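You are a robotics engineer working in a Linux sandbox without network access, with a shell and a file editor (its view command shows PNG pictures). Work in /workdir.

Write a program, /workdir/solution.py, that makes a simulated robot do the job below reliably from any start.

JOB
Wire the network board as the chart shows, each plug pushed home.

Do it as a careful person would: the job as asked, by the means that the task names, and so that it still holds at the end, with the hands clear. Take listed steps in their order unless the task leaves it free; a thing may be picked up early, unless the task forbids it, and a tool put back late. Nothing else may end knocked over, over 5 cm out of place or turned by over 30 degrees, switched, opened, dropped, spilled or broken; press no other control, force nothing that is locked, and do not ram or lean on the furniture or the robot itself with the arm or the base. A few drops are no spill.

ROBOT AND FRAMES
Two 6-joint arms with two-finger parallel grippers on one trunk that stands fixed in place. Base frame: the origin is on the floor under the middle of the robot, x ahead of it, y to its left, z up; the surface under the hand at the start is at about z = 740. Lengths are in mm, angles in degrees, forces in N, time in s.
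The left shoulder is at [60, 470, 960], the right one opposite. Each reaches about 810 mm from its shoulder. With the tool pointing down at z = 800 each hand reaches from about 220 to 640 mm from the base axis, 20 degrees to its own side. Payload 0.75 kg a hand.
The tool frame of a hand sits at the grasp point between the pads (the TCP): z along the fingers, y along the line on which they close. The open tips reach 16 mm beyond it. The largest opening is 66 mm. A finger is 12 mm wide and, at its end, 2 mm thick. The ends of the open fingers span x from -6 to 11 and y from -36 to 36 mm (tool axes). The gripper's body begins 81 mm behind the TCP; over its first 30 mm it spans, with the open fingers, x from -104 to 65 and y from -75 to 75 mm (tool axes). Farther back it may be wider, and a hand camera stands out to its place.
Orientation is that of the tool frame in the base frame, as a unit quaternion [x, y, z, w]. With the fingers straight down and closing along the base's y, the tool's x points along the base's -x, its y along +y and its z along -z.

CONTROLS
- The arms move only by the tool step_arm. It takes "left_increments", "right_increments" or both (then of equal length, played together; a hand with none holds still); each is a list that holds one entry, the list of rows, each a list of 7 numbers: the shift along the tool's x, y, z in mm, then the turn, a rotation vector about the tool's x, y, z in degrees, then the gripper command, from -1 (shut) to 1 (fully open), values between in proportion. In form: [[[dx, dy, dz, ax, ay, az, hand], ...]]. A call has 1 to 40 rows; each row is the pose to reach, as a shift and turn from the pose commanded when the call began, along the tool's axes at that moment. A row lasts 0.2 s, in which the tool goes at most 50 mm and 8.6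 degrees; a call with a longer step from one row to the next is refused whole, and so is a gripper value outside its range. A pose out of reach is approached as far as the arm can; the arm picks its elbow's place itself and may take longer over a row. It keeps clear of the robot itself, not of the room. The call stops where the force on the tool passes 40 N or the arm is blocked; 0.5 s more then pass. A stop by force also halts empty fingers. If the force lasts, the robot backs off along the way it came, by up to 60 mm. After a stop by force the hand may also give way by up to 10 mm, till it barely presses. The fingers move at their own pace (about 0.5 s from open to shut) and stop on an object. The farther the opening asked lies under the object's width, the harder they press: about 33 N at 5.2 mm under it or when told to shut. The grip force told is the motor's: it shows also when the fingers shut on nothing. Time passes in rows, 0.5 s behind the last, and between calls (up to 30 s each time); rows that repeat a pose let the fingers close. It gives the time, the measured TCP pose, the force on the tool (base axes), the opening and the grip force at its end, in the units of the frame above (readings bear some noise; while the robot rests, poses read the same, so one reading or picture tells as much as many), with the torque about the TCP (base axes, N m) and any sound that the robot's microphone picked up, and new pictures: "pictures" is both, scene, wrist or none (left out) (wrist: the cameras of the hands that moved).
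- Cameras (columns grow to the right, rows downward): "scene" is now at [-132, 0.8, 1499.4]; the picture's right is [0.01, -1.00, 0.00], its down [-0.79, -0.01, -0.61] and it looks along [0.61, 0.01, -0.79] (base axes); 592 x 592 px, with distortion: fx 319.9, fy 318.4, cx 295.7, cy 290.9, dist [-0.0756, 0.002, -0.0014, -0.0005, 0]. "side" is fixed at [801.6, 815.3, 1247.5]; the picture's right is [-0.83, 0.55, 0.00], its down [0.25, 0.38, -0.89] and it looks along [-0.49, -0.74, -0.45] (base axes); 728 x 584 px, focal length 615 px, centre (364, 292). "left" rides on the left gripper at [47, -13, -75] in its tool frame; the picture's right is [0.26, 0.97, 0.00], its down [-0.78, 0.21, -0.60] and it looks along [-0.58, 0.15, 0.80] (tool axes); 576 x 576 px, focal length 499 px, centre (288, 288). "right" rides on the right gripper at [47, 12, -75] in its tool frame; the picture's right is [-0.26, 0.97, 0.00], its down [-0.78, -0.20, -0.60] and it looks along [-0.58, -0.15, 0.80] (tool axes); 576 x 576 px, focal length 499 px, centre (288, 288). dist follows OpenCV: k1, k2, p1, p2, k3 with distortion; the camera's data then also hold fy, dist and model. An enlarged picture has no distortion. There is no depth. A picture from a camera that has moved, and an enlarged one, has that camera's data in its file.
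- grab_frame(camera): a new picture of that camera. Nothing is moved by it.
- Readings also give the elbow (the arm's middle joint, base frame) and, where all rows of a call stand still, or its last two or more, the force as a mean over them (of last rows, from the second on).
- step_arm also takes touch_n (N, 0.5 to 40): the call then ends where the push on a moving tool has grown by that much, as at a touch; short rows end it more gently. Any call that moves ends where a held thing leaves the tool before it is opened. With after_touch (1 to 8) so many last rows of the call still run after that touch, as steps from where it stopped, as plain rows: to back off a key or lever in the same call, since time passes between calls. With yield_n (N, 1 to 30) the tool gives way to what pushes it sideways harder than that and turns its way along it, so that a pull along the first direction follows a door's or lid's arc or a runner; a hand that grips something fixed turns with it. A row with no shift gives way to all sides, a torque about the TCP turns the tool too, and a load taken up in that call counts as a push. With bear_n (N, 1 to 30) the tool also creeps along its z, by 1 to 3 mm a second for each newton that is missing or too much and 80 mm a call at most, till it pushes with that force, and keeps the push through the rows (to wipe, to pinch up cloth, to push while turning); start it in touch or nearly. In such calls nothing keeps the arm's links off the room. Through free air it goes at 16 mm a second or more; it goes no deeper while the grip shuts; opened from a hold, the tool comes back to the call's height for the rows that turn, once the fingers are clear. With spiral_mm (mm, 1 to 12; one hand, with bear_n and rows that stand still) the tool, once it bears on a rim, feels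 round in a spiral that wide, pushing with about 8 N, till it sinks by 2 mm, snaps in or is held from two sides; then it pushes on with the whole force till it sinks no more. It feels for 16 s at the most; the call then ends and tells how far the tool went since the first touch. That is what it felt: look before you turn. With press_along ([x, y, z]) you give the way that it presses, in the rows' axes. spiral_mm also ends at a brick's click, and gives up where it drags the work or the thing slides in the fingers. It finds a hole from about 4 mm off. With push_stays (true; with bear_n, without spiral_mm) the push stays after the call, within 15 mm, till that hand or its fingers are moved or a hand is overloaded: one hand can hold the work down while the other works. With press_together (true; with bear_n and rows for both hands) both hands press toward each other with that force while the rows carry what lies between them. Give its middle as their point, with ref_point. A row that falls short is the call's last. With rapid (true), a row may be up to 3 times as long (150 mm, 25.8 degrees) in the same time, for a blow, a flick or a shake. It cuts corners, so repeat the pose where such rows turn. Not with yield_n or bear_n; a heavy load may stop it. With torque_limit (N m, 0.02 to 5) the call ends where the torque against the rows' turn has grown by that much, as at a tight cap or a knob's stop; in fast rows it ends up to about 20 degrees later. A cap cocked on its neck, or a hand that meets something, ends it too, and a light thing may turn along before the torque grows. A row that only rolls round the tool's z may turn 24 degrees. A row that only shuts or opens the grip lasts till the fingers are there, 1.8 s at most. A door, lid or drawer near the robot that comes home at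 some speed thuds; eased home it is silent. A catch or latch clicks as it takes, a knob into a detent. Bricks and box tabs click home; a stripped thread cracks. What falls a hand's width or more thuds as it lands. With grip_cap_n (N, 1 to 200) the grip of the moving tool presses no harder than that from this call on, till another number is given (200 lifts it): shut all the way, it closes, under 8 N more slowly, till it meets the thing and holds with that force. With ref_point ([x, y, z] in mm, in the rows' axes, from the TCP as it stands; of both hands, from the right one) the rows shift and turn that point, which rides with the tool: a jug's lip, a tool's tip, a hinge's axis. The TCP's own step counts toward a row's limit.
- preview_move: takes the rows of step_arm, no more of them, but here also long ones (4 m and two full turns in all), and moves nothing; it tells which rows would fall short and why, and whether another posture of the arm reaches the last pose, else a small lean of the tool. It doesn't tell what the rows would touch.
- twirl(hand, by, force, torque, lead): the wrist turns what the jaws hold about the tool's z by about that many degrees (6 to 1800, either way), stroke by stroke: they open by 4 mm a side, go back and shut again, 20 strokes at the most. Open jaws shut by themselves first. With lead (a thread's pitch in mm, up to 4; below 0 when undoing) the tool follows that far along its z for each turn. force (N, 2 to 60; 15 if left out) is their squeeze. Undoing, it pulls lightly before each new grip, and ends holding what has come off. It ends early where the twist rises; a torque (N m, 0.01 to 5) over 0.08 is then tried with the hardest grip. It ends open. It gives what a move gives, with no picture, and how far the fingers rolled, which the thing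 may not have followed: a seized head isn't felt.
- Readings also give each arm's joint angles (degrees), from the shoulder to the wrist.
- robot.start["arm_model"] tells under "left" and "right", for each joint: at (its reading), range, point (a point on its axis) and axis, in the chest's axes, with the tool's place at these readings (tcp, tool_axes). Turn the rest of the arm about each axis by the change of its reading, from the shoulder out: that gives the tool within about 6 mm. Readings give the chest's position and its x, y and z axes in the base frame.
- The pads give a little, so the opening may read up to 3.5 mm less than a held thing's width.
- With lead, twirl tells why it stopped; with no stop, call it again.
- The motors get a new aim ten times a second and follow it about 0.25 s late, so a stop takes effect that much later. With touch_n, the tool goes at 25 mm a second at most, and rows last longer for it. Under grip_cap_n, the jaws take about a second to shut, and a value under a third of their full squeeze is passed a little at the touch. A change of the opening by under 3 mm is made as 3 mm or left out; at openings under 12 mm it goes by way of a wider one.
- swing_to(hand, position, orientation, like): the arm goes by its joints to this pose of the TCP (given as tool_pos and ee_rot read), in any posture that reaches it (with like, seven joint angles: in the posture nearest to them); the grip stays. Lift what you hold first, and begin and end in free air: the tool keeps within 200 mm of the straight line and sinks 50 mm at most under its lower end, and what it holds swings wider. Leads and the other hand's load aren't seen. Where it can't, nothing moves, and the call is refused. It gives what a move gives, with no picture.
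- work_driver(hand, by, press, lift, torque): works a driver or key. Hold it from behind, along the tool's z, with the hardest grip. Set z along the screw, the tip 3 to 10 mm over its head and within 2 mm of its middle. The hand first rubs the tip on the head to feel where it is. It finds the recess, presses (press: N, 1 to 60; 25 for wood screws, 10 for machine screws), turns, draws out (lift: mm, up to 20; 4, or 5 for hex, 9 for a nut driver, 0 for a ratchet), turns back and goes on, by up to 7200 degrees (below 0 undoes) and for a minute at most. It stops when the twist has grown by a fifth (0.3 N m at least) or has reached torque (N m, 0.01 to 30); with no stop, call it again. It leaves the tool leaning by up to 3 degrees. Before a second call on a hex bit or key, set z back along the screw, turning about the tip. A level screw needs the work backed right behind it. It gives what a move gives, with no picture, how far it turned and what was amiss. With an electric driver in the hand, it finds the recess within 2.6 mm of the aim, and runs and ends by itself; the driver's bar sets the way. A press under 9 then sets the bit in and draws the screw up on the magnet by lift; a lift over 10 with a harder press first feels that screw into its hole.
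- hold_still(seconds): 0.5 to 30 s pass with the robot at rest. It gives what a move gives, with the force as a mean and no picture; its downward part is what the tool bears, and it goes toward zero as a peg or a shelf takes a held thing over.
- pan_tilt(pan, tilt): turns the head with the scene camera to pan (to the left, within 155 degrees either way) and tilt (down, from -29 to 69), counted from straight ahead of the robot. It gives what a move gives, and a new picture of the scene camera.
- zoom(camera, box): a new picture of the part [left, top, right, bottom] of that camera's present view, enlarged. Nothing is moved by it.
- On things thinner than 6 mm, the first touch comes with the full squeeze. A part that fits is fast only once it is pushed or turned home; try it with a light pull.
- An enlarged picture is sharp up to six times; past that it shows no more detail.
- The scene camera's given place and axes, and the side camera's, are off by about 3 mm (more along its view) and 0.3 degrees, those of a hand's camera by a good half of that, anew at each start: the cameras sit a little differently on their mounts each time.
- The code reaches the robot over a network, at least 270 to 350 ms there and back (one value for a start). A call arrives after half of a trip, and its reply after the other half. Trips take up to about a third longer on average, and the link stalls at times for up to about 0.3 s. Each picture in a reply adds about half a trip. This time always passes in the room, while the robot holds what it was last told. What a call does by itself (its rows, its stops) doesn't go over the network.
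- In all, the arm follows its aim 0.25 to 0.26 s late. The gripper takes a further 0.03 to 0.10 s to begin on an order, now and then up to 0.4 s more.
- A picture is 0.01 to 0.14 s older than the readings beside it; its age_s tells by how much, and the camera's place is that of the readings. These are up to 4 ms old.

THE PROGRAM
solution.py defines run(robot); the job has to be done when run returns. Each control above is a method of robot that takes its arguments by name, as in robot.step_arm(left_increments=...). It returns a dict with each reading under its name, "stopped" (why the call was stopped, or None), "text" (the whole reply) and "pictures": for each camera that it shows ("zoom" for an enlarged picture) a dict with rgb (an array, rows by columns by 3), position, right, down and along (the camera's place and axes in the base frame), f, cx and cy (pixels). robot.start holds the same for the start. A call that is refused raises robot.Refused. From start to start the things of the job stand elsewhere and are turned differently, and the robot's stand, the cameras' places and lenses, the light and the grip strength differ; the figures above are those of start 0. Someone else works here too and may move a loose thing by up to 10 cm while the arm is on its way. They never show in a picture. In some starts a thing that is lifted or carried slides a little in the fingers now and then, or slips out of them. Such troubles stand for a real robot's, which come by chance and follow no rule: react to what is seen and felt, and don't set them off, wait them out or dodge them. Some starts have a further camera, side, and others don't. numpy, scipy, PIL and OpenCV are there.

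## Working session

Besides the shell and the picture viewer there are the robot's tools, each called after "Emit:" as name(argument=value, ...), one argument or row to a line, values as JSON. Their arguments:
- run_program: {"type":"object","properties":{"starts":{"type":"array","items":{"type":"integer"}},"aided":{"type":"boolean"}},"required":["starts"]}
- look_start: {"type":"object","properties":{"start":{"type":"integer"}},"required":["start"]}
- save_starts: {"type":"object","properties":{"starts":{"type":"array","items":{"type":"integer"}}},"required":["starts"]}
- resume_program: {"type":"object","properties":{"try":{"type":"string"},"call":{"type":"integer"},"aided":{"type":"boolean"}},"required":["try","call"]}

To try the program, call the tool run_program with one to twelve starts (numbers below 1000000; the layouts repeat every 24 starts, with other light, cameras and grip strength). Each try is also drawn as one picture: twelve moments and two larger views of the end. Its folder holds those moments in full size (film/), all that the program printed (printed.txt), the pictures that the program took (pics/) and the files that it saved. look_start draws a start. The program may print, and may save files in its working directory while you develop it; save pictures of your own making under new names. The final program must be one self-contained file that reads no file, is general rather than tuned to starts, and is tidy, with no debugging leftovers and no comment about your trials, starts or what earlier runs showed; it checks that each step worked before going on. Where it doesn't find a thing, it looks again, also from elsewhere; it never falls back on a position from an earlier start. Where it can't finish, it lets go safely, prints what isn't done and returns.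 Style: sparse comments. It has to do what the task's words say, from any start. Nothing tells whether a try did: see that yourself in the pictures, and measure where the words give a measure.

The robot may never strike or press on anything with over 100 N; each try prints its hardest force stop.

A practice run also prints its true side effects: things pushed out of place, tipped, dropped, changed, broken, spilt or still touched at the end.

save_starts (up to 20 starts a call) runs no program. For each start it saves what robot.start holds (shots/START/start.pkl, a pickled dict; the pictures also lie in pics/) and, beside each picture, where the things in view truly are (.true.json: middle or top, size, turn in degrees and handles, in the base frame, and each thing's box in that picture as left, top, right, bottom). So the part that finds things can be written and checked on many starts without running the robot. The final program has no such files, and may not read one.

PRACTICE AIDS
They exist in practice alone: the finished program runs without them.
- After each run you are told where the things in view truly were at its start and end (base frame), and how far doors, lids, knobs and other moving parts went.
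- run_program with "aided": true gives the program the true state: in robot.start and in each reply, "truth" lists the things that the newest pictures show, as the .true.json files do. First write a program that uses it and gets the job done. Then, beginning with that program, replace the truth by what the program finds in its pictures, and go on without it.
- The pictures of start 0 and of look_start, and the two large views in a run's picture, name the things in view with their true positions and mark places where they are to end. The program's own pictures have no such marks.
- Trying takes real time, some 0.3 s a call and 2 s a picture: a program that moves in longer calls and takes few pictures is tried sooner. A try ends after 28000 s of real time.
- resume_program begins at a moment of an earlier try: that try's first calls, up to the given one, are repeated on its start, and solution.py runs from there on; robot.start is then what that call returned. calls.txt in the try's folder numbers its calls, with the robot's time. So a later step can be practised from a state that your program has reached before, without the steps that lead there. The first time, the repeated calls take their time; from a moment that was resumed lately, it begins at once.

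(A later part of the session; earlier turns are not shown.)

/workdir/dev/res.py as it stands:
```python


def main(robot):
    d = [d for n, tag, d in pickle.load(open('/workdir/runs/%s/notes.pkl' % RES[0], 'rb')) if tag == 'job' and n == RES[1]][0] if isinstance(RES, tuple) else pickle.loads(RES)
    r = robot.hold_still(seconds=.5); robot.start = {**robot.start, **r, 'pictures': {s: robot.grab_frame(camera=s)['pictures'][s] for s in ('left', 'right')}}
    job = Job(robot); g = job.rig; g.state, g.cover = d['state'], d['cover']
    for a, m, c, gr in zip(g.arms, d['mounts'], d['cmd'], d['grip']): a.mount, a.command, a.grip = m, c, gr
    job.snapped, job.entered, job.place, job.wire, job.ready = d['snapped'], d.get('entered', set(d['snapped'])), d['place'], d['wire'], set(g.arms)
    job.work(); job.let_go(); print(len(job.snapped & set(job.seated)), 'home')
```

```bash
cd /workdir && cat src/b_models.py src/f_survey.py
```

```text
# ---------------------------------------------------------------- the board
# Board frame: origin on the table below the socket faces, x into the sockets, y to the left, z up.

SOCKET_Z = 32.2
SOCKET_Y = (293, 250, 177, 136, 95, 53, -18, -60, -102, -172, -216, -289)
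NETWORK_SOCKETS = (1, 2, 4, 5, 9, 11)
DARK_SOCKETS = (2, 3, 4, 5, 9, 10)
BOXES = (  # left, right, height, depth, and the vents' front, back, left, right
    (320, 220, 60.0, 114.2, 51.9, 103.7, 306, 234),
    (204, 24, 58.0, 123.6, 47.9, 113.4, 179, 49),
    (10, -130, 56.0, 98.9, 50.6, 88.4, -10, -110),
    (-144, -244, 79.6, 119.1, 45.7, 109.1, -158, -230),
    (-257, -321, 52.0, 71.2, 51.0, 60.6, -267, -313))


def board_edges():
    rows = []
    for socket, y in enumerate(SOCKET_Y):
        frame_sign = -1 if socket in DARK_SOCKETS else 1
        if socket in NETWORK_SOCKETS:
            for a, b, z, sign in ((6.5, 4.5, SOCKET_Z, 1), (9.55, 8.6, SOCKET_Z + 0.26, frame_sign)):
                corners = [(0, y + a, z + b), (0, y - a, z + b), (0, y - a, z - b), (0, y + a, z - b)]
                for k in range(4):
                    rows += edge_line(corners[k - 1], corners[k], 2.2 * b / 4.5, sign, 1, socket)
        else:
            for radius, sign in ((3.2, 1), (6.55, frame_sign)):
                rows += [[0, y + radius * np.cos(t), SOCKET_Z + radius * np.sin(t), 0, -np.sin(t), np.cos(t),
                          sign, 1, socket] for t in np.arange(16) * np.pi / 8]
    rows += edge_line((-1, 335, 2.2), (-1, -335, 2.2), 7.5, 1, 0.5)
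    for y in (335, -335):
        rows += edge_line((60, y, 13.6), (0, y, 13.6), 7.5, 0, 0.3)
    for left, right, height, depth, front, back, vent_left, vent_right in BOXES:
        rows += edge_line((depth, left, height - 0.6), (depth, right, height - 0.6), 8, 0, 0.5)
        rows += edge_line((front, vent_left, height), (front, vent_right, height), 12, -1, 0.3)
        rows += edge_line((back, vent_left, height), (back, vent_right, height), 12, 1, 0.3)
        rows += edge_line((0.7, left, height - 0.7), (0.7, right, height - 0.7), 8, 0, 0)
        for y in (left, right):
            rows += edge_line((0, y, 14), (0, y, height), 7.5, 0, 0)
            rows += edge_line((0, y, height), (depth, y, height), 13, 0, 0)
    return Edges(rows)


BOARD = board_edges()


def board_pose(place):
    return shift(place[0], place[1], TABLE_Z + 2) @ turn(z=place[2])


def socket_pose(board, socket):
    return board @ shift(0, SOCKET_Y[socket], SOCKET_Z)


def search(view, field, edges, in_camera, rolls, depths, reach):
    """Coarse search over the camera's roll, distance and aim; gives the model's best pose in the camera."""
    tries = [turn(z=roll) @ shift(z=depth) @ in_camera for roll in rolls for depth in depths]
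    found = [slide(view, field, edges, pose, reach) for pose in tries]
    best = int(np.argmax([score for score, _ in found]))
    across, down = np.degrees(found[best][1] / view.focal)
    return turn(-down, across) @ tries[best]


# ---------------------------------------------------------------- the fingers

FINGER = np.array([(12.85, 13.24, -9.0), (8.47, 0.14, 16.11), (-1.65, -0.13, 15.42), (-14.16, 3.38, -19.0)])


def finger_outlines(opening):
    return [(side, (FINGER + (0, opening / 2, 0)) * (1, side, 1)) for side in (1, -1)]


def finger_edges(opening):
    return Edges([row for side, line in finger_outlines(opening) for start, end in zip(line, line[1:])
                  for row in edge_line(start, end, 1.5, -side, 1)])


def hide_fingers(view, tool, opening):
    for _, line in finger_outlines(opening):
        outer, back, front, inner = view.project(carry(tool, line))
        view.hide([back + 3000 * unit(outer - back), back, front, front + 3000 * unit(inner - front)])


# ---------------------------------------------------------------- the plugs
# Plug frame: origin in the middle of the shoulder where the nose leaves the body, x along the nose, z up.

def ring(x, radius):
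    return [(x, radius * np.cos(t), radius * np.sin(t)) for t in np.arange(40) * np.pi / 20]


def oblong(x, half_y, half_z):
    return [(x, a * half_y, b * half_z) for a in (1, -1) for b in (1, -1)]


def rounded_box(length, half_y, half_z, radius):
    octant = unit(np.array([(a, b, 4.0 - a - b) for a in range(5) for b in range(5 - a)]))
    corner = np.array([length / 2, half_y, half_z]) + radius * (octant - 1)
    return np.concatenate([corner * (a, b, c) for a in (1, -1) for b in (1, -1) for c in (1, -1)]) - (length / 2, 0, 0)


NOSE, BODY, BOOT = range(3)


class Shape:
    """A plug as three convex solids, one behind the other."""

    def __init__(self, nose, body, boot):
        self.solids = [np.array(solid, float) for solid in (nose, body, boot)]
        self.nose = self.solids[NOSE][:, 0].max()
        self.body, self.tail = -self.solids[BODY][:, 0].min(), -self.solids[BOOT][:, 0].min()
        self.width, self.height = 2 * self.solids[BODY][:, 1:].max(0)

    def hulls(self, view, in_camera):
        for solid in self.solids:
            pixels = np.float32(view.pixels(carry(in_camera, solid)))
            order = cv2.convexHull(pixels, returnPoints=False)[:, 0]
            yield solid[order], pixels[order]

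    def edges(self, view, in_camera):
        """The visible outlines of the three solids."""
        hulls = list(self.hulls(view, in_camera))
        from_behind = inverse(in_camera)[0, 3] < 0
        hidden_by = ((BODY,), (BOOT,), (BODY,)) if from_behind else ((), (NOSE, BOOT), (BODY,))
        rows = []
        for part, (corners, pixels) in enumerate(hulls):
            sides = np.roll(corners, -1, 0) - corners
            ends = np.r_[0, np.cumsum(norm(np.roll(pixels, -1, 0) - pixels))]
            places = np.interp(np.arange(2, min(ends[-1], 1500), 4.0), ends, np.arange(len(ends)))
            side = places.astype(int)
            points = corners[side] + sides[side] * (places - side)[:, None]
            for point, tangent, pixel in zip(points, unit(sides[side]), view.pixels(carry(in_camera, points)).tolist()):
                if all(cv2.pointPolygonTest(hulls[other][1], pixel, True) < -2 for other in hidden_by[part]):
                    rows.append([*point, *tangent, 0, 1, part])
        return Edges(rows)


NETWORK = Shape(oblong(0, 4, 6.1) + oblong(10, 4, 6.1) + oblong(12, 3.2, 5.2), rounded_box(24, 6.5, 7.5, 1.6),
                ring(-24, 4.3) + ring(-36, 2.8))
POWER = Shape(ring(0, 2.75) + ring(7.7, 2.75) + ring(9.5, 1.65), ring(0, 5.45) + ring(-23.4, 5.45),
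              ring(-23.4, 4.45) + ring(-35.8, 2.4))


# ---------------------------------------------------------------- looking over the table

CABLE_LENGTH = 440
MAP_CORNER, MAP_SIZE = np.array([100, -650]), (620, 1300)  # the top view has one pixel to the millimetre
MAP_POINTS = np.dstack([np.indices(MAP_SIZE).transpose(1, 2, 0) + MAP_CORNER, np.full(MAP_SIZE, TABLE_Z + 6)])
WORKING_AREA = (np.abs(MAP_POINTS[..., :2]) < (580, 520)).all(2)


def mirrored(side):
    return np.float32(side + [(x, -y) for x, y in side[::-1]])


# How the plugs look in the top view, round the middle of the body.
POWER_OUTLINE = mirrored([(20, 2.5), (13, 3), (12, 7), (-12, 7), (-13, 5.5), (-25, 3.2), (-70, 2.8)])
NETWORK_OUTLINE = mirrored([(15, 5), (12, 9.5), (-12, 9.5), (-15, 5.2), (-25, 3.5), (-70, 3.2)])


def scene_views(rig, pan, tilt):
    """Enlarged pictures of the head's camera that together show the table before the robot."""
    scene = View(rig.call("pan_tilt", pan=pan, tilt=tilt)["pictures"]["scene"])
    corners = [(x, y, z) for x, z in ((205, TABLE_Z), (670, TABLE_Z + 40)) for y in (-590, 590)]
    pixels = scene.project(corners)
    (left, top), (right, bottom) = np.clip([pixels.min(0), pixels.max(0)], 0, len(scene.rgb) - 1).astype(int).tolist()
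    side = bottom - top
    lefts = np.linspace(left, right - side, int(np.ceil((right - left) / (side - 12)))).astype(int).tolist()
    return [View(rig.call("zoom", camera="scene", box=[x, top, x + side, bottom])["pictures"]["zoom"]) for x in lefts]


def fit_board(views, place):
    fit = Fit(views, lambda *_: BOARD, lambda x: board_pose(place + x), [30, 30, 10], None, (12, 8, 6, 4, 3, 3))
    return place + fit.x, fit.support()


def find_board(views, *guesses):
    """Tries the board's edges at every place and heading; gives the best (x, y, heading) and its support."""
    edges = BOARD.only(slice(None, None, 3))
    spots = np.array([(x, y, 0) for x in range(360, 680, 7) for y in range(-200, 201, 7)])
    scores = {yaw: np.zeros(len(spots)) for yaw in range(-18, 19, 2)}
    for view in views:
        field = np.ascontiguousarray(gradients(view, 4).transpose(1, 2, 0))
        for yaw, score in scores.items():
            _, normal = edges.seen(view, inverse(view.pose) @ board_pose((510, 0, yaw)))
            (a, b), either = normal.T, edges.sign == 0
            weights = np.stack([edges.sign * a, edges.sign * b, either * (a * a - b * b), either * 2 * a * b], 1)
            for point, weight in zip(carry(board_pose((0, 0, yaw)), edges.points), weights):
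                score += sample(field, view.project(spots + point)) @ weight
    best = sorted(scores, key=lambda yaw: -scores[yaw].max())[:3]
    places = [*guesses, *(np.r_[spots[scores[yaw].argmax(), :2], yaw] for yaw in best)]
    return max((fit_board(views, place) for place in places), key=lambda fit: fit[1])


def top_view(views):
    """The table's colours, each from the view that has the spot nearest its middle, and whether any view shows it."""
    colours, best = np.ones(MAP_POINTS.shape, np.float32), np.zeros(MAP_SIZE, np.float32)
    for view in views:
        pixels = view.project(MAP_POINTS)
        inside = sample(cv2.distanceTransform(np.uint8(view.free), cv2.DIST_L1, 3), pixels)
        if inside.any():
            rgb = sample(view.rgb, pixels)
            colours[inside > best] = rgb[inside > best] / np.percentile(rgb[inside > 0], 65, axis=0)
            best = np.maximum(best, inside)
    return colours, best > 0


def ramp(values, low, high):
    return np.clip((values - low) / (high - low), 0, 1)


def patch(xs, ys):
    return np.array([(x, y, 0) for x in xs for y in ys], float)


def on_map(layer, points):
    return sample(layer, (np.asarray(points)[..., :2] - MAP_CORNER)[..., ::-1])


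def stroke(course, width):
    """A layer of the top view that marks a course."""
    pixels = np.int32(np.rint(np.asarray(course) - MAP_CORNER))[:, ::-1]
    return cv2.polylines(np.zeros(MAP_SIZE, np.float32), [np.ascontiguousarray(pixels)], False, 1, width)


def hide_blocks(view, pose, blocks):
    for block in blocks:
        corners = carry(pose, [(x, y, z) for x in block[:, 0] for y in block[:, 1] for z in block[:, 2]])
        outline = cv2.convexHull(np.float32(view.project(np.maximum(corners, (100, -900, TABLE_Z)))))
        view.hide(outline[:, 0])


class Chart:
    """A top view of the table: how much each spot looks like a lead of each colour, and which spots are seen."""

    def __init__(self, head_views, hand_views=()):
        self.eye = head_views[0].pose[:3, 3]
        (colours, shown), (close, shown_close) = top_view(head_views), top_view(hand_views)
        taken = shown_close & (cv2.erode(np.uint8(shown), np.ones((81, 1))) == 0) & (MAP_POINTS[..., 0] < 300)
        colours[taken], shown = close[taken], shown | taken
        self.colours = colours  #D
        table = cv2.resize(cv2.medianBlur(np.uint8(np.minimum(160 * colours[::4, ::4], 255)), 25), MAP_SIZE[::-1])
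        dim = np.uint8(~shown | (colours.max(2) < 0.42))
        self.seen = np.float32(shown & (cv2.dilate(cv2.erode(dim, np.ones((25, 25))), np.ones((29, 29))) == 0))
        red, green, blue = ratio = ((160 * colours + 4) / (np.float32(table) + 4)).transpose(2, 0, 1)
        scale = ratio.max(0) + 0.15
        self.layers = {"blue": ramp(np.minimum(blue - red, 2 * (blue - green)) / scale, 0.2, 0.4),
                       "yellow": ramp((np.minimum(red, green) - blue) / scale, 0.25, 0.45),
                       "green": ramp((green - np.maximum(red, blue)) / scale, 0.08, 0.18)}
        coloured = cv2.dilate(np.max(list(self.layers.values()), 0), np.ones((3, 3)))
        self.layers["black"] = ramp(ratio.max(0), 0.65, 0.42) * ramp((red - blue) / scale, 0.25, 0.1) * (1 - coloured)
        for layer in self.layers.values():
            layer *= self.seen
        self.clutter = np.maximum(coloured, self.layers["black"] * (1 - cv2.dilate(coloured, np.ones((15, 15)))))
        self.open = cv2.erode(self.seen, np.ones((71, 71)))

    def covered(self, colour):
        """Where a lead of this colour could lie without showing."""
        others = [layer for name, layer in self.layers.items() if name not in (colour, "black")]
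        return cv2.dilate(np.max(others + [1 - self.seen], 0), np.ones((3, 3)))

    def apparent(self, point):
        """Where a point above the table shows in the top view."""
        return (self.eye + (point - self.eye) * (MAP_POINTS[0, 0, 2] - self.eye[2]) / (point[2] - self.eye[2]))[:2]

    def true_pose(self, plug):
        """A network plug is found by its lit top, which shows beyond where the plug lies."""
        top = plug.middle + (0, 0, 5 * (plug.shape is NETWORK))
        return shift(*top[:2] - self.apparent(top)) @ plug.pose

    def lies_under(self, plug, colour):
        """Whether a network lead of this colour crosses over the plug's cable."""
        course = np.linspace(plug.cable[:-1], plug.cable[1:], 8, endpoint=False).reshape(-1, 2)
        return colour != "black" and (on_map(self.layers[colour] - self.layers[plug.colour], course) > 0.5).sum() > 3

    def shows_cable(self, plug):
        """Whether the cable behind this plug shows, as far as it is not covered."""
        layer = cv2.dilate(np.maximum(self.layers[plug.colour], self.covered(plug.colour)), np.ones((11, 11)))
        return np.mean([on_map(layer, self.apparent(carry(plug.pose, (-back, 0, -2)))) for back in range(32, 52, 3)]) > 0.5

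    def crowding(self, pose, inner):
        """How much lies where fingers would come down, on both sides of a thing that reaches out to inner."""
        sides = np.outer((1, -1), np.arange(inner, inner + 9, 2)).ravel()
        return on_map(self.clutter, carry(pose, patch(range(-9, 10, 3), sides))).mean()


class Plug:
    """One end of a lead: loose on the table, or seated in a socket. `cable` is its cable's course in the top view."""

    def __init__(self, colour, pose, likeness=1.0, socket=None):
        self.colour, self.pose, self.likeness, self.socket = colour, pose, likeness, socket
        self.shape = POWER if colour == "black" else NETWORK
        self.cable = np.zeros((0, 2))

    @property
    def middle(self):
        return carry(self.pose, (-self.shape.body / 2, 0, 0))

    @property
    def yaw(self):
        return heading(self.pose[:3, 0])

    def matches(self, other):
        return norm(self.middle - other.middle) < 10 and abs(wrap(self.yaw - other.yaw)) < 25


def find_plugs(chart, colour, refuted):
    """What looks like a loose plug of this colour and has not proved to be none, likeliest first."""
    shape, outline = (POWER, POWER_OUTLINE) if colour == "black" else (NETWORK, NETWORK_OUTLINE)
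    filled = cv2.morphologyEx(chart.layers[colour], cv2.MORPH_CLOSE, np.ones((3, 3)))
    spots = np.argwhere((cv2.blur(filled, (11, 11)) > 0.68) & WORKING_AREA) + MAP_CORNER
    maybe = np.maximum(filled, 0.4 * chart.covered(colour))
    points = patch(range(-46, 33, 2), range(-16, 17, 2))
    depth = np.array([cv2.pointPolygonTest(outline, point[:2].tolist(), True) for point in points])
    points, depth = points[depth > -8], depth[depth > -8]
    weights = np.clip(depth / 2, -0.6, 1) / np.clip(depth / 2, 0, 1).sum()
    yaws = np.arange(0, 360, 5)
    lopsided = weights[:, None] * (1 + 0.6 * np.outer(np.sign(points[:, 1]) * (depth < 0), (1, -1)))  # for a neighbour
    scores = np.array([(on_map(maybe, spots[:, None] + carry(turn(z=yaw), points)[:, :2]) @ lopsided).max(1) for yaw in yaws])
    for plug in refuted:
        scores[np.ix_(abs(wrap(yaws - plug.yaw)) < 40, norm(spots - plug.middle[:2]) < 10)] = 0
    plugs = []
    while scores.size and scores.max() > 0.42:
        way, spot = np.unravel_index(scores.argmax(), scores.shape)
        pose = shift(*spots[spot], TABLE_Z + shape.height / 2) @ turn(z=yaws[way]) @ shift(shape.body / 2)
        runs_on = max(on_map(filled, carry(pose @ turn(z=yaw), patch(range(12, 40, 2), [side]))).mean()
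                      for yaw in range(-30, 31, 6) for side in (-3, 0, 3))
        plugs.append(Plug(colour, pose, scores.max() - 0.25 * runs_on ** 2))
        scores[:, cKDTree(carry(pose, patch(range(-36, -3, 4), [0]))[:, :2]).query(spots)[0] < 9] = 0
    return sorted((plug for plug in plugs if plug.likeness > 0.35), key=lambda plug: -plug.likeness)


class Trace:
    """A beam search along everything that may be the cable behind a plug, favouring smooth courses."""
    STEP = 8

    def __init__(self, chart, plug, ridge, length=1.2 * CABLE_LENGTH):
        self.start, self.yaw = self.origin(chart, plug), plug.yaw
        states = np.array([[*self.start, plug.yaw + 180, 0, 0, 0]])  # x, y, heading, bend, cost, parent
        self.steps = [states]
        for _ in range(int(length / self.STEP)):
            parent = np.arange(len(states)).repeat(9)
            x, y, yaw, bent, cost, _ = states[parent].T
            bend = 0.7 * bent + np.tile([-26, -15, -8, -3, 0, 3, 8, 15, 26], len(states))
            step = self.STEP * np.stack([np.cos(np.radians(yaw + bend)), np.sin(np.radians(yaw + bend))], 1)
            at = np.stack([x, y], 1) + step
            cost += 1.5 * (2 - on_map(ridge, at) - on_map(ridge, at - step / 2)) + (bend / 45) ** 2 + ((bend - bent) / 20) ** 2
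            states = np.c_[at, yaw + bend, bend, cost, parent][np.argsort(cost)]
            hidden = on_map(chart.seen, states) < 0.5
            states = np.r_[self.thin(states[~hidden], (2.5, 2.5, 8))[:400], self.thin(states[hidden], (9, 9, 25))[:700]]
            self.steps.append(states)

    @staticmethod
    def origin(chart, plug):
        return chart.apparent(carry(plug.pose, (-plug.shape.tail, 0, 0)))

    @staticmethod
    def thin(states, cell):
        return states[np.sort(np.unique(np.rint(states[:, :3] / cell) @ (1e6, 1e3, 1), return_index=True)[1])]

    def best(self, ending):
        """The cost and course of the best cable of about the right length; ending(states) rates where it ends."""
        costs = [states[:, 4] + ending(states) + ((count * self.STEP - CABLE_LENGTH) / 18) ** 2
                 for count, states in enumerate(self.steps)]
        last = int(np.argmin([cost.min() for cost in costs]))
        index, course = costs[last].argmin(), []
        for states in self.steps[last::-1]:
            course.append(states[index, :2])
            index = int(states[index, 5])
        return costs[last].min(), np.array(course[::-1])

    def arrival(self, states):
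        return (norm(states[:, :2] - self.start) / 6) ** 2 + (wrap(states[:, 2] - self.yaw) / 25) ** 2


def shared_steps(course, other):
    """For how many steps two courses run together, beyond what a crossing accounts for."""
    between = np.r_[other, (other[1:] + other[:-1]) / 2]
    return max(0, (cKDTree(between).query(course)[0] < 3.5).sum() - 3) if len(course) and len(other) else 0


def best_choice(options, count, needed):
    """The cheapest set of at most count options (cost, plugs, course) that share no plug and hold the needed ones."""
    best = 1e3 * len(needed), []
    for index, option in enumerate(options if count else []):
        cost, plugs, course = option
        rest = [(other_cost + 2 * shared_steps(course, other_course), others, other_course)
                for other_cost, others, other_course in options[index + 1:] if count > 1 and not set(others) & set(plugs)]
        more, chosen = best_choice(rest, count - 1, needed - set(plugs))
        if cost + more < best[0]:
            best = cost + more, [option] + chosen
    return best


def rate_leads(chart, plugs, ridge, earlier):
    """Every plug alone and every pair as (cost, plugs, course); the earlier leads weigh in."""
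    traces = {plug: Trace(chart, plug, ridge) for plug in plugs}
    known = {plug: index for plug in plugs for index, lead in enumerate(earlier) if any(map(plug.matches, lead))}
    for index, plug in enumerate(plugs):
        untraced = 66 if plug.shape is POWER else 45
        cost, plug.cable = traces[plug].best(lambda states: 30 * on_map(chart.open, states))
        yield np.clip(cost, 12, 30) - 60 * plug.likeness, [plug], plug.cable
        for other in [other for other in plugs[index + 1:] if other.socket is None]:
            cost, course = traces[plug].best(traces[other].arrival)
            along, beside, _ = carry(inverse(plug.pose), other.pose[:3, 3])
            twins = abs(along) < 10 and abs(beside) < 52 and abs(wrap(plug.yaw - other.yaw)) < 18
            memory = 0 if {plug, other} - set(known) else -8 if known[plug] == known[other] else 25
            yield (min(cost, untraced) - 60 * (plug.likeness + other.likeness) - 6 * twins + memory,
                   [plug, other], course if cost < untraced else course[:0])


def find_leads(chart, colour, count, finished, seated, earlier, refuted):
    """Up to count unfinished leads of a colour, each as its one or two known plugs, a seated one first.
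    The finished leads, then the clearest, claim their cable before the others are traced."""
    out_of_sight = ndimage.distance_transform_edt(1 - chart.seen) * np.where(MAP_POINTS[..., 0] < 300, 1, 4)
    unseen = 0.88 * chart.covered(colour) * ramp(out_of_sight, 200, 30)
    ridge = np.float32(np.maximum(ramp(cv2.GaussianBlur(chart.layers[colour], (0, 0), 1.5), 0, 0.85), unseen))
    ends = seated + [plug for lead in finished for plug in lead]
    for plug in ends:
        ridge -= 4 * stroke([chart.apparent(plug.middle)] * 2, 26)
    loose = [plug for plug in find_plugs(chart, colour, refuted)
             if all(norm(plug.middle[:2] - Trace.origin(chart, end)) > 16 for end in ends)]
    plugs, leads = seated + loose[:2 * count + 2], []

    def claim(course):
        ridge[...] *= 1 - 0.45 * stroke(course, 6) * chart.seen
        for plug in plugs:
            if plug.likeness < 0.65 and (norm(course - plug.middle[:2]) < 8).any():
                plug.likeness -= 0.25

    for one, other in finished:
        claim(Trace(chart, one, ridge).best(Trace(chart, other, ridge, 0).arrival)[1])
    while len(leads) < count:
        options = [option for option in rate_leads(chart, plugs, ridge, earlier) if option[0] < 0]
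        chosen = best_choice(sorted(options, key=lambda option: option[0]), count - len(leads), set(seated) & set(plugs))[1]
        if not chosen:
            break
        _, lead, course = chosen[0]
        lead[0].cost = _ + 60 * sum(p.likeness for p in lead)  #D
        plugs = [plug for plug in plugs if plug not in lead]
        leads.append(lead)
        if len(course):
            lead[-1].cable, lead[0].cable = course[::-1], course
            claim(course)
    return leads
```

```bash
cd /workdir && cat dev/rec.py build.sh mkres.sh; cat tmp/st.py; cat tmp/lg tmp/rg; python tmp/st.py runs/020_start72 runs/020_start77 2>&1 | cut -c1-1500
```

```text
import pickle, time, traceback
np.set_printoptions(suppress=True, linewidth=200, precision=2, legacy='1.25')
class Rec:
    def __init__(s, robot):
        s.r = robot; s.log = []; s.start = robot.start; s.Refused = robot.Refused; s.n = 0; s.truth = robot.start.get('truth'); s.notes = []
        s.keep('start', {}, robot.start)
    def keep(s, name, kw, r):
        d = {k: v for k, v in r.items() if k != 'pictures'}
        d['pictures'] = {c: {k: v for k, v in p.items() if k != 'rgb'} for c, p in (r.get('pictures') or {}).items()}
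        s.log.append((s.n, name, kw, d))
        if r.get('truth'): s.truth = r['truth']
        if 'time_s' in r: s.t = r['time_s']
    def __getattr__(s, name):
        f = getattr(s.r, name)
        def g(**kw):
            s.n += 1
            r = f(**kw)
            s.keep(name, kw, r)
            for l in r['text'].split('\n'):
                if 'time_s' in r and not l.startswith(('time_s', 'left_', 'right_', 'chest', 'head pan', 'left joints allow', 'right joints allow', 'stops so far')): log('  >>', l)
            return r
        return g
def log(*a):
    print(f'[{REC.n} {REC.t:.0f}s]', *[round(float(x), 2) if isinstance(x, (float, np.floating)) else x for x in a], file=LOGF, flush=True)
def ypr(P): return np.r_[P[:3, 3], Rotation.from_matrix(P[:3, :3]).as_euler('ZYX', degrees=True)].round(1)
def note(tag, **kw):
    REC.notes.append((REC.n, tag, kw))
_main = globals().get('main') or run
def run(robot):
    global REC, LOGF
    REC = Rec(robot); LOGF = open('log.txt', 'w'); t = time.time()
    try: _main(REC)
    except Exception: log(traceback.format_exc()); print(traceback.format_exc()[-600:])
    finally:
        pickle.dump(REC.log, open('log.pkl', 'wb')); pickle.dump(REC.notes, open('notes.pkl', 'wb')); log('real', time.time() - t, 'cpu', time.process_time())
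def paint(C, leads, k=.6):
    im = np.ascontiguousarray((C.colours[:, :, ::-1] * 190 * (.6 + .4 * C.seen[..., None])).clip(0, 255).astype(np.uint8)); px = lambda p: np.int32(np.rint((np.asarray(p)[..., :2] - MAP_CORNER)[..., ::-1]))
    for l, c in zip(leads[::-1], [(0, 0, 255), (255, 255, 0), (255, 0, 255)] * 2):
        for q in px(l[0].cable)[::2]: cv2.circle(im, q.tolist(), 2, c, -1)
        for p in l: cv2.arrowedLine(im, px(carry(p.pose, (10, 0, 0))).tolist(), px(carry(p.pose, (35, 0, 0))).tolist(), c, 2, tipLength=.4)
    return cv2.resize(im[50:500, 110:1150][::-1, ::-1], None, fx=k, fy=k, interpolation=cv2.INTER_AREA)
def debug_survey(job):
    cv2.imwrite('sv%04d.jpg' % REC.n, paint(job.chart, job.leads, 1))
    log('survey', sorted(job.seated), sorted(job.snapped ^ set(job.seated)), ' | '.join('%s c%.0f ' % (l[0].colour[:3], l[0].cost) + ' '.join('%d,%d,%d' % (*p.middle[:2], p.yaw) if p.socket is None else '#%d' % p.socket for p in l) for l in job.leads))
    r = job.rig; note('job', state=r.state.copy(), cover=r.cover.copy(), mounts=[a.mount for a in r.arms], cmd=[a.command for a in r.arms], grip=[a.grip for a in r.arms], snapped=set(job.snapped), entered=set(job.entered), place=job.place, wire=job.wire)
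#!/bin/bash
# build.sh [extra dev files]: src + extras + recorder
cd /workdir; cat src/*.py "$@" dev/rec.py > solution.py; python -c "import solution"
#!/bin/bash
# mkres.sh RUN CALL : solution.py that resumes the job at that survey
cd /workdir; python - "$@" <<'P'
import sys,pickle
d=[d for n,t,d in pickle.load(open('runs/%s/notes.pkl'%sys.argv[1],'rb')) if t=='job' and n==int(sys.argv[2])][0]
open('tmp/resdata.py','w').write('\nRES = %r\n'%pickle.dumps(d))
P
./build.sh tmp/resdata.py dev/res.py
"""st.py RUN... : one short entry per step with the board's shift and setbacks"""
import sys,re,numpy as np
for r in sys.argv[1:]:
    out=[];last=None;f=0
    for l in open(f'runs/{r}/log.txt'):
        m=re.match(r'\[(\d+) \d+s\] +(.*)',l)
        if not m: continue
        n,t=m.groups()
        if t.startswith('====='):
            w=t.split(); out.append(f"| {n}:{w[1]}{w[2]}"+(w[4][0].upper() if w[2]=='plug' else '')); f=0
        elif t.startswith('push '): f=t.split()[1]
        elif 'heard' in t: out.append(f's{f}' if 'snap' in t else t[3:30])
        elif t.startswith('SETBACK'): out.append('!'+t[8:].replace('the ','')[:26])
        elif t.startswith('board seen'):
            p=np.array(re.findall(r'-?\d+\.?\d*',t)[:4],float)
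            if last is not None and (abs(p-last)[:3]>(2.5,2.5,.6)).any(): out.append('B(%.0f,%.0f,%.1f)'%tuple((p-last)[:3]))
            last=p
    print('##',r,' '.join(out))
#!/bin/bash
# lg RUN [grep pattern]
grep -v "^ \|^$" /workdir/runs/$1/log.txt | grep -E -- "${2:-.}" | sed 's/\[ */[/g; s/\. /.0 /g; s/-0\.0/0/g; s/; the commanded pose.*//; s/(the readings.*//' | tr -s ' ' | cut -c1-${3:-190}
#!/bin/bash
# rg RUN from to [pattern] [width]
/workdir/tmp/lg $1 "${4:-.}" ${5:-170} | awk -F'[[ ]' -v a=$2 -v b=$3 '$2>=a && $2<=b' | sed 's/\.0\([] ]\)/\1/g; s/ [0-9]*s\]/]/'
Traceback (most recent call last):
  File "/workdir/tmp/st.py", line 5, in <module>
    for l in open(f'runs/{r}/log.txt'):
             ~~~~^^^^^^^^^^^^^^^^^^^^^
FileNotFoundError: [Errno 2] No such file or directory: 'runs/runs/020_start72/log.txt'
```

```bash
cd /workdir; python tmp/st.py 020_start72 020_start77 020_start85 020_start88 020_start49 020_start55 020_start60 020_start70 2>&1 | cut -c1-1300
```

```text
## 020_start72 | 17:7plugR s12 | 55:3tow | 77:3plugL s24 | 118:11tow | 135:5plugL s21 | 196:11plugR s33 | 266:2plugL B(5,2,-0.9) | 333:2push s15 | 363:1plugL B(6,2,-1.2) | 430:1push B(6,2,-1.1) | 465:1push s15 | 493:4plugL !left arm cannot reach [338 | 498:4pull | 521:4plugL s30 | 581:9plugR s27 | 644:6plugR s27 | 688:0pull | 709:0plugL B(4,1,-0.9) | 755:0push B(5,2,-1.0) | 790:0push s12 | 817:10plugR s15 | 856:8look | 869:8plugR s18
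## 020_start77 | 17:7plugR s21 | 58:3pull | 78:3plugL s24 | 119:11tow | 138:5look | 151:5plugL s21 | 209:11plugR s27 | 294:9tow | 311:4plugL s27 | 376:9plugR !socket is not seen | 428:9plugR !socket is not seen | 458:9pull !fingers missed cable | 474:9plugR s24 | 537:2plugL B(6,2,-1.2) | 608:2push s15 | 636:1plugL B(6,2,-1.3) | 705:1push B(6,2,-1.1) | 739:1push s21 | 771:6tow | 789:0plugL B(5,1,-1.1) | 833:0push B(5,1,-0.9) | 868:0push B(5,1,-1.0) | 905:6plugL s18 | 942:0push s33 B(4,1,-0.9) | 978:10plugR s15 | 1016:8plugR s24
## 020_start85 | 17:7plugR s39 | 64:3tow | 86:3plugL s15 | 127:9tow | 144:4plugL s18 | 207:9plugR s24 | 249:11tow | 267:5look | 280:5plugL s21 | 342:11plugR B(5,-3,1.1) | 409:11push B(5,-2,1.0) | 441:11push s8 | 468:2plugL s24 | 529:1plugL B(11,1,-2.5) | 574:1push !fingers do not hold plug's B(-4,0,0.9) | 593:1push !plug does not lie as it wa | 607:1plugL B(7,1,-1.5) | 670:1push !fingers do not hold plug's | 689:1push !fingers do not hold plug's B(-8,-1,1.3) | 706:1push !plug does not lie as it wa | 720:1tow !swing_to was refused: it f | 741:1pull | 761:1plugL s33 | 826:6plugR s21 | 868:0look | 881:0tow | 899:0plugL s18 | 941:8plugR s18 | 981:8look | 994:10drag !fingers missed cable | 1006:8look | 1019:10drag !fingers missed cable
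## 020_start88 | 17:7plugR s27 | 60:3tow | 82:3plugL s24 | 123:11tow | 143:5plugL s15 | 201:11plugR B(9,-3,2.1) | 269:11plugR !plug has slipped too far i | 315:11pull | 338:11plugR B(5,-3,1.2) | 384:11push B(4,-2,0.9) | 417:11push s12 | 446:9tow | 465:4plugL s33 | 532:9plugR | 620:9push !fingers do not hold plug's | 637:9plugR s27 | 697:2plugL s24 | 758:1plugL !plug does not lie as it wa | 767:1plugL s27 | 834:6plugR | 880:6push s18 | 911:0tow | 929:0plugL s21 | 972:10plugR s24 | 1016:8plugR s18
## 020_start49 | 17:7plugR s21 | 56:3tow | 75:3plugL s24 | 116:11tow | 135:5plugL s24 | 201:11plugR B(5,-3,1.0) | 266:11push s27 | 298:2plugL s30 | 358:1plugL B(7,2,-0.7) | 423:1push B(4,3,-1.4) | 458:1push s24 | 490:9pull B(-46,-171,19.4) | 512:4plugR s24 | 571:9plugR B(10,-0,0.1) !board is not seen | 655:9push s30 | 690:6plugR | 736:6push | 772:6push s24 | 803:0tow !a pose was out of reach B(-85,146,-13.4) !board is not seen !board is not seen B(2,-1,1.5) | 841:0plugL s18 !board is not seen !board is not seen | 899:10plugR !socket is not seen !swing_to was refused: it f
## 020_start55 | 17:7plugR s27 | 64:3plugR s18 | 106:11tow | 124:5plugR s30 | 192:11plugR B(4,-2,0.9) | 238:11push s8 | 264:4plugL !plug is not where it was s | 272:9tow | 294:4plugL !plug has slipped too far i !swing_to was refused: it f | 351:4tow | 370:4pull !swing_to was refused: it f | 390:4plugL s27 | 433:9plugR s21 | 472:2plugL | 541:2push s4 | 568:1plugL s21 | 628:0tow | 646:6plugR !plug does not lie as it wa | 659:0plugL | 707:0push | 742:0push B(3,2,-0.7) | 779:0push B(3,3,-1.0) | 816:6plugR s15 | 855:0push s8 | 881:10plugR s21 | 927:8plugR s18
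## 020_start60 | 17:7plugR s18 B(-3,-1,0.5) | 61:3plugR s12 | 100:9tow | 119:4plugL s18 | 180:9plugR !plug is not where it was s | 188:9plugR !plug is not where it was s | 196:9pull !plug does not lie as it wa | 205:9plugR !plug is not where it was s | 213:9drag !fingers missed cable | 226:9tow !plug does not lie as it wa | 237:9pull | 260:9drag | 276:9pull !fingers missed cable | 292:9plugR | 343:9tow !plug does not lie as it wa
## 020_start70 | 17:3tow | 37:7plugR s36 | 85:3plugL s24 | 124:9tow | 142:4plugL s36 B(3,1,-0.6) | 206:9plugR B(7,-2,1.3) | 274:9push !plug does not lie as it wa | 288:9tow | 307:9plugR s39 B(3,-1,0.8) | 350:11tow | 370:5plugL s21 | 432:11plugR B(4,-2,0.9) | 479:11push s15 | 508:2plugL s21 | 566:1plugL B(7,3,-1.4) | 634:1push B(10,3,-0.0) | 668:1push B(-0,1,-2.0) | 702:1push B(5,2,-1.1) | 735:1push B(5,2,-1.1) | 767:1push s27 B(4,1,-0.7) | 800:6tow | 819:0tow | 840:6plugL s30 | 885:0plugL B(6,1,-1.2) | 934:0push B(5,1,-0.9) | 967:0push B(5,1,-1.0) | 1000:0push B(5,1,-1.0) | 1035:0push s21 | 1064:10tow B(-131,-77,8.2) | 1084:10plugR !right arm cannot reach [29 | 1089:8look | 1102:10plugR !right arm cannot reach [29 | 1107:10pull | 1129:8look B(-4,-1,-1.1) | 1142:10plugR !socket is not seen B(-12,-53,5.6) | 1172:10drag heard: thud B(-26,-59,8.0) | 1189:10tow heard: pop !swing_to was refused: it f !swing_to was refused: it f | 1219:0look | 1232:0drag !stopped (right hand): forc | 1241:0look B(-4,-1,1.1) | 1253:0drag !stopped (right hand): forc
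```

```bash
cd /workdir && cat src/a_geom.py | head -120
```

```text
"""Wires the network board: finds the leads, then plugs each end in under the hand cameras' guidance."""
from collections import Counter, namedtuple
from functools import partial
from itertools import product

import cv2
import numpy as np
from scipy import ndimage
from scipy.optimize import least_squares
from scipy.spatial import cKDTree
from scipy.spatial.transform import Rotation

TABLE_Z = 740.0


# ---------------------------------------------------------------- geometry

def rigid(axes=np.eye(3), at=(0, 0, 0)):
    pose = np.eye(4)
    pose[:3, :3], pose[:3, 3] = axes, at
    return pose


def shift(x=0.0, y=0.0, z=0.0):
    return rigid(at=(x, y, z))


def turn(x=0.0, y=0.0, z=0.0):
    return rigid(cv2.Rodrigues(np.radians([x, y, z]))[0])


def twist(six):
    """The pose given by a shift (mm) and a rotation vector (degrees)."""
    return shift(*six[:3]) @ turn(*six[3:])


def untwist(pose):
    return np.r_[pose[:3, 3], Rotation.from_matrix(pose[:3, :3]).as_rotvec(degrees=True)]


def inverse(pose):
    return rigid(pose[:3, :3].T, -pose[:3, :3].T @ pose[:3, 3])


def carry(pose, points):
    return np.asarray(points, float) @ pose[:3, :3].T + pose[:3, 3]


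def norm(vectors):
    return np.linalg.norm(vectors, axis=-1)


def unit(vectors):
    return vectors / (norm(vectors)[..., None] + 1e-12)


def wrap(angle):
    return (angle + 180) % 360 - 180


def heading(direction):
    return np.degrees(np.arctan2(direction[1], direction[0]))


def sample(image, pixels):
    """The image at fractional (column, row) places; zero outside it."""
    flat = np.asarray(pixels, np.float32).reshape(-1, 2)
    rows = np.pad(flat, ((0, 1024 - len(flat) % 1024), (0, 0))).reshape(-1, 1024, 2)
    values = cv2.remap(image, rows, None, cv2.INTER_LINEAR).reshape(-1, *image.shape[2:])
    return values[:len(flat)].reshape(np.shape(pixels)[:-1] + image.shape[2:])


# ---------------------------------------------------------------- fitting edge models to pictures

class View:
    """A picture with its pinhole camera; `free` marks the pixels that the gripper does not cover."""

    def __init__(self, picture):
        self.rgb = cv2.GaussianBlur(np.asarray(picture["rgb"], np.float32), (0, 0), 0.7)
        self.focal = np.array([picture["f"], picture.get("fy", picture["f"])])
        self.centre = np.array([picture["cx"], picture["cy"]]) - 0.5
        u, _, v = np.linalg.svd(np.array([picture[k] for k in ("right", "down", "along")], float).T)
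        self.pose = rigid(u @ v, picture["position"])
        self.free = np.zeros(self.rgb.shape[:2], np.float32)
        self.free[2:-2, 2:-2] = 1

    def pixels(self, points):
        """Where points in the camera's own frame show."""
        depth = points[..., 2:]
        return np.where(depth > 10, points[..., :2] / np.maximum(depth, 10) * self.focal + self.centre, -1e4)

    def project(self, points):
        return self.pixels(carry(inverse(self.pose), points))

    def shows(self, pixels):
        return sample(self.free, pixels) > 0.99

    def hide(self, outline):
        cv2.fillPoly(self.free, [np.int32(outline)], 0)
        cv2.polylines(self.free, [np.int32(outline)], True, 0, 6)


class Edges:
    """Points on edges with their tangents. Seen along the tangent, the picture is brighter on the left
    where sign is 1 and darker where it is -1; 0 stands for either. Weight 0 is for coarse search only."""

    def __init__(self, rows):
        self.rows = np.asarray(rows, float).reshape(-1, 9)
        self.points, self.tangents = self.rows[:, :3], self.rows[:, 3:6]
        self.sign, self.weight, self.part = self.rows[:, 6:].T

    def only(self, keep):
        return Edges(self.rows[keep])

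    def seen(self, view, in_camera):
        at = view.pixels(carry(in_camera, self.points))
        way = unit(view.pixels(carry(in_camera, self.points + 0.1 * self.tangents)) - at)
        return at, np.stack([way[:, 1], -way[:, 0]], -1)
```

```bash
cd /workdir; tmp/rg 020_start72 395 492 'push|brace|heard|shut|=====' 150
```

```text
[396] brace [-1.48 -1.99 0.38] [42.13 -21.01 73.4 ] [45.55 58.78 49.54 0.13 32.29 -0.18]
[404] push 4 [-7.8 0.4 -1 0.1 0.1 -0.2] [-2 0 0.] [0 0 0.] [0.3 0 -0.5] [-1 -4 25.]
[405] push 8 [-7 0 -0.6 0.1 0 -0.1] [-4 -1 0.] [0 0 0.] [0.2 0.2 -0.3] [3 -4 26.]
[406] push 12 [-5.7 0.1 -0.2 0 -0.1 -0.1] [-6 -1 0.] [0 -1 0.] [0.3 0.2 -0.4] [7 -1 27.]
[407] push 15 [-4.4 0 -0.3 0.1 -0.1 -0.3] [-8 -1 -0.] [0 -1 0.] [0.3 0.2 -0.4] [4 -6 27.]
[408] push 18 [-3.2 0.1 -0.2 0.4 -0.1 -0.1] [-13 -1 -0.] [0 -1 0.] [0.2 0.3 -0.5] [8 -4 26.]
[409] push 21 [-2.8 0 -0.3 0 0.2 -0.1] [-17 -1 -0.] [0 -1 0.] [0 0.4 -0.6] [10 -4 26.]
[410] push 24 [-2.1 0 -0.4 0.1 0.1 -0.1] [-18 1 -0.] [0 -2 -0.] [-0.2 0.6 -0.7] [11 -4 28.]
[411] push 27 [-0.3 0.3 -0.1 -0.2 -0.2 0 ] [-18 -1 0.] [0 -2 -0.] [-0.4 1 -1 ] [17 0 28.]
[412] push 30 [1.6 0.5 -0.2 -0.2 -0.2 0 ] [-20 -1 -1.] [0 -2 -0.] [-2.4 1.8 -1 ] [9 -9 29.]
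[413] push 33 [4.5 1.1 0.4 -0.2 -0.3 0 ] [-18 -2 -2.] [0 -2 -0.] [-3 2.9 -1 ] [9 -9 29.]
[414] push 36 [6.5 1.4 0.7 -0.2 -0.3 -0.2] [-16 -2 -5.] [0 -2 -0.] [-4.2 3.6 -1 ] [10 -7 28.]
[415] push 39 [9.7 2.1 1.1 -0.2 -0.9 -0.2] [-10 -5 -11.] [0 -2 -0.] [-5 4.6 -0.6] [10 -6 28.]
[430] ===== 1 push left -14 0 None [1]
[432] brace [0.77 2.1 0.52] [42.18 -21.05 73.4 ] [45.47 60.71 46.3 -0.33 32.12 0.34]
[436] shut 13.9 [-0.3 -0.1 0 -0.1 0.3 0.4] [518.8 304.6 775.6 -2.5 -1.7 91.3]
[438] push 4 [-2.9 0 0.1 0 0.1 0.4] [-6 1 1.] [0 0 0.] [0.3 -0.6 -0.9] [5 3 26.]
[439] push 8 [-2.8 0.2 0 -0.1 0 0.3] [-7 -1 -1.] [0 0 0.] [0.4 -0.6 -1.1] [8 2 27.]
[440] push 12 [-2.6 0.2 0.1 -0.1 0.1 0.5] [-11 -1 -1.] [0 0 0.] [0.3 -0.5 -1.1] [7 -1 26.]
[441] push 15 [-2.5 0.2 0.1 0 0.1 0.4] [-12 -2 -1.] [0 -1 0.] [0.3 -0.4 -1.2] [6 -5 25.]
[442] push 18 [-2.3 0.2 -0.3 0.2 0 0.4] [-14 -1 -1.] [0 -1 -0.] [0.1 -0.4 -1.2] [7 -5 27.]
[443] push 21 [-2 0.2 -0.4 -0.1 0.1 0.3] [-18 1 -0.] [0 -2 -1.] [0.1 -0.2 -1.1] [12 -2 27.]
[444] push 24 [-1.5 0.2 -0.3 -0.3 0.2 0.3] [-19 0 1.] [0 -2 -1.] [0 -0.1 -1.3] [14 -2 27.]
[445] push 27 [-0.5 0.4 0 -0.2 0.1 0.4] [-21 0 -2.] [0 -2 -1.] [-1.1 0.4 -1.3] [14 -3 27.]
[446] push 30 [1 0.6 -0.1 -0.2 0.1 0.3] [-20 -1 -4.] [0 -2 -1.] [-2.2 1.2 -1.4] [8 -11 28.]
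[447] push 33 [2.9 1 0.1 -0.3 -0.1 0.4] [-22 0 -6.] [0 -2 -1.] [-3.2 1.7 -1.1] [14 -5 30.]
[448] push 36 [4.8 1.2 0.3 -0.4 -0.4 0.4] [-21 -2 -7.] [0 -2 -1.] [-3.4 2.1 -1.3] [14 -5 29.]
[449] push 39 [7.1 1.7 0.5 -0.4 -0.5 0.2] [-20 -3 -12.] [0 -2 -1.] [-4.2 3.1 -1.2] [14 -5 29.]
[450] push 42 [10 2.3 0.9 -0.6 -0.9 0.1] [-15 -4 -17.] [0 -2 -1.] [-5.1 4 -1 ] [12 -6 30.]
[465] ===== 1 push left -14 1 None [1]
[467] brace [-2.4 -1.37 0.44] [42.23 -21.1 73.4 ] [45.16 62.04 42.71 0.16 36.46 05]
[471] shut 13.9 [0.4 -0.6 1 -0.1 0 0.2] [531.5 306.5 774.5 -3.6 0 90.2]
[473] push 4 [-2.7 0.3 -0.4 0 0.2 0.1] [-4 1 -0.] [0 0 0.] [-0.3 -0.4 -0.5] [5 1 28.]
[474] push 8 [-2.5 0.2 -0.3 -0.1 0.4 0.2] [-7 0 2.] [0 0 -0.] [-0.3 -0.4 -0.7] [6 0 27.]
[475] push 12 [-2.4 0.4 -0.3 -0.1 0.2 0.5] [-11 -1 1.] [0 0 0.] [-0.4 -0.3 -0.7] [2 -7 25.]
[476] push 15 [-1.9 0.4 -0.2 0 0.4 0.1] [-15 1 3.] [0 0 1.] [-0.3 -0.3 -0.8] [9 -2 26.]
[477] >> heard: snap
[477] push 18 [-1 0.5 -0.3 -0.4 0.2 0 ] [-14 0 -0.] [0 0 2.] [-0.4 -0.2 -0.8] [5 -8 25.]
[478] push 21 [-0.6 0.6 -0.1 -0.1 0.1 0.2] [-12 -1 -2.] [0 0 2.] [-0.3 -0.2 -0.8] [5 -8 26.]
```

```bash
cd /workdir && tmp/rg 020_start55 192 263 'push|brace|heard|shut|=====' 130; tmp/rg 020_start55 510 567 'push|brace|heard|shut|=====' 130
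```

```text
[192] ===== 11 plug in right -7 0 [232 118 100.] [11, 'right', 30, 16, 1]
[198] shut 14 [-1.7 -1.3 -1.7 0.1 -0.4 0 ] [229 123.6 747.7 101.7 -1.9 91.5]
[203] brace [-0.25 1 1.62] [42.12 49 75.4 ] [45.71 58.59 49.28 -0.54 32.82 0.16]
[213] push 4 [-9.1 -0.4 -0.4 -0.3 0 0.2] [-1 -1 0.] [0 0 0.] [-0.8 1.2 0.1] [3 1 24.]
[214] push 8 [-8.4 -0.8 -0.4 0 0.1 0.3] [-3 0 -2.] [0 0 0.] [-0.9 1.3 0.2] [1 5 23.]
[215] push 12 [-7.2 -1.1 -0.1 0 -0.2 -0.2] [-7 1 -2.] [0 0 -0.] [-1 1.4 0.1] [8 0 26.]
[216] push 15 [-6.3 -0.8 -0.2 0.1 0.2 0.4] [-6 0 -3.] [0 0 -1.] [-1.1 1.5 0.1] [8 2 25.]
[217] push 18 [-4.4 -0.9 -0.3 0.1 -0.3 -0.1] [-10 0 -2.] [0 0 -2.] [-1.1 1.5 0.1] [13 -1 27.]
[218] push 21 [-3.7 -1.1 -0.1 0.1 0.1 0.2] [-17 -1 3.] [0 0 -2.] [-1.5 1.7 -0.1] [11 3 27.]
[219] push 24 [-1.9 -1.3 -0.1 0.2 0.1 0 ] [-17 -1 -1.] [0 0 -1.] [-2.6 1.2 0 ] [6 9 28.]
[220] push 27 [-0.4 -1.2 -0.1 0 -0.1 0.1] [-19 0 -2.] [0 0 -1.] [-3.3 0.8 -0.1] [9 8 28.]
[221] push 30 [2.4 -1.8 0.3 0 -0.3 -0.1] [-17 0 -5.] [0 0 -1.] [-4.8 0.1 -0.1] [12 6 29.]
[222] push 33 [5.5 -2.7 0.7 0.1 -0.4 0.2] [-18 0 -4.] [0 0 -1.] [-5.7 -1.1 0 ] [11 8 29.]
[223] push 36 [9 -3.1 1.1 0.2 -0.8 0.3] [-12 1 -14.] [0 0 -1.] [-6.6 -2.1 0.3] [9 9 29.]
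[238] ===== 11 push right -14 0 None [11]
[240] brace [-0.83 -1.29 1.63] [42.16 49.04 75.4 ] [45.57 59.47 47.94 0 32.33 0.2 ]
[244] shut 13.8 [-0.8 0 0 -0.3 -0.4 0 ] [515.7 -370.2 774.9 -1.5 0.9 87.7]
[246] push 4 [-1.9 -0.7 0.1 0 0.1 -0.1] [-3 0 1.] [0 0 0.] [0 0.7 -0.4] [-3 6 28.]
[247] push 8 [-1.2 -0.5 0 -0.1 0.7 -0.1] [-7 -1 3.] [0 0 0.] [0 0.8 -0.3] [-1 6 26.]
[248] >> heard: snap
[248] push 12 [0.5 -0.8 0.2 -0.1 0.2 0.2] [-6 0 1.] [0 0 1.] [-0.1 0.9 -0.2] [0 8 27.]
[249] push 15 [1.5 -0.7 0.2 -0.1 0.3 -0.1] [-11 0 1.] [0 0 1.] [0.1 0.9 -0.3] [2 7 27.]
[514] push 4 [-9.2 1.1 1.9 0.2 0.2 -0.3] [-7 3 0.] [0 0 0.] [0.3 0.5 -1.1] [1 -1 27.]
[515] push 8 [-7.9 0.7 0.1 -0.1 0 -0.3] [-8 0 -0.] [0 1 0.] [0.3 0.6 -1 ] [3 -2 28.]
[516] push 12 [-5.7 0.1 -0.1 -0.2 -0.2 -0.4] [-10 -2 0.] [0 1 0.] [0.3 0.6 -1 ] [6 -2 27.]
[517] push 15 [-3.7 0.2 -0.1 -0.2 0 -0.2] [-13 -2 -0.] [0 1 0.] [0.3 0.7 -1 ] [6 -3 26.]
[518] push 18 [-3.2 0 -0.2 -0.2 -0.1 -0.2] [-17 -1 0.] [0 0 0.] [0.3 0.8 -1 ] [7 -3 25.]
[519] push 21 [-3 -0.1 -0.3 -0.2 0 -0.1] [-18 -4 -0.] [0 0 0.] [0.2 0.8 -1.1] [6 -5 26.]
[520] push 24 [-2.3 -0.1 -0.6 -0.3 -0.1 -0.1] [-22 -1 -0.] [0 -1 0.] [-0.1 0.8 -1 ] [16 2 28.]
[521] push 27 [-0.8 0.2 -0.7 -0.5 -0.4 -0.2] [-23 -1 -0.] [0 -1 0.] [-0.6 1 -1 ] [9 -5 28.]
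[522] push 30 [-0.6 0 -0.8 -0.6 -0.3 0 ] [-25 -1 -0.] [0 -1 0.] [-1.1 1.4 -0.8] [13 -3 28.]
[523] push 33 [-0.3 0 -0.9 -0.6 -0.3 0.1] [-28 2 -0.] [0 -1 0.] [-1.4 1.5 -0.8] [17 -2 30.]
[524] push 36 [1.2 -0.1 -0.6 -1 -0.4 0.5] [-30 3 -0.] [0 -1 0.] [-2.1 1.9 -0.9] [21 1 31.]
[525] push 39 [3.2 0 -0.4 -1.1 -0.7 0.5] [-30 5 0.] [0 -1 0.] [-3.2 2.3 -1.1] [19 0 31.]
[526] push 42 [6 0.6 -0.1 -1.3 -1.2 0.7] [-28 4 -3.] [0 -1 0.] [-4 3 -1.] [17 -2 31.]
[541] ===== 2 push left -14 0 None [2]
[543] brace [-3.14 -0.96 2.26] [46.65 -16.79 73.77] [36.83 51.55 56.62 -0.27 52.56 0.03]
[549] shut 13.8 [1.4 0.3 1.1 0.1 0.1 0 ] [512.4 97.1 774.5 0.8 2.3 89.3]
[551] push 4 [-2.3 -0.1 -0.8 0 -0.2 0.5] [-6 1 3.] [0 0 0.] [-1.5 0.4 -2.6] [5 2 26.]
[552] >> heard: snap
[552] push 8 [-2.2 -0.4 -1 -0.2 -0.2 0.6] [-8 -2 4.] [0 0 1.] [-1.4 0.5 -2.7] [9 3 26.]
[553] push 12 [-2.2 -0.4 -0.8 -0.4 -0.2 0.8] [-10 0 0.] [0 0 2.] [-1.6 0.4 -2.6] [0 -5 22.]
```

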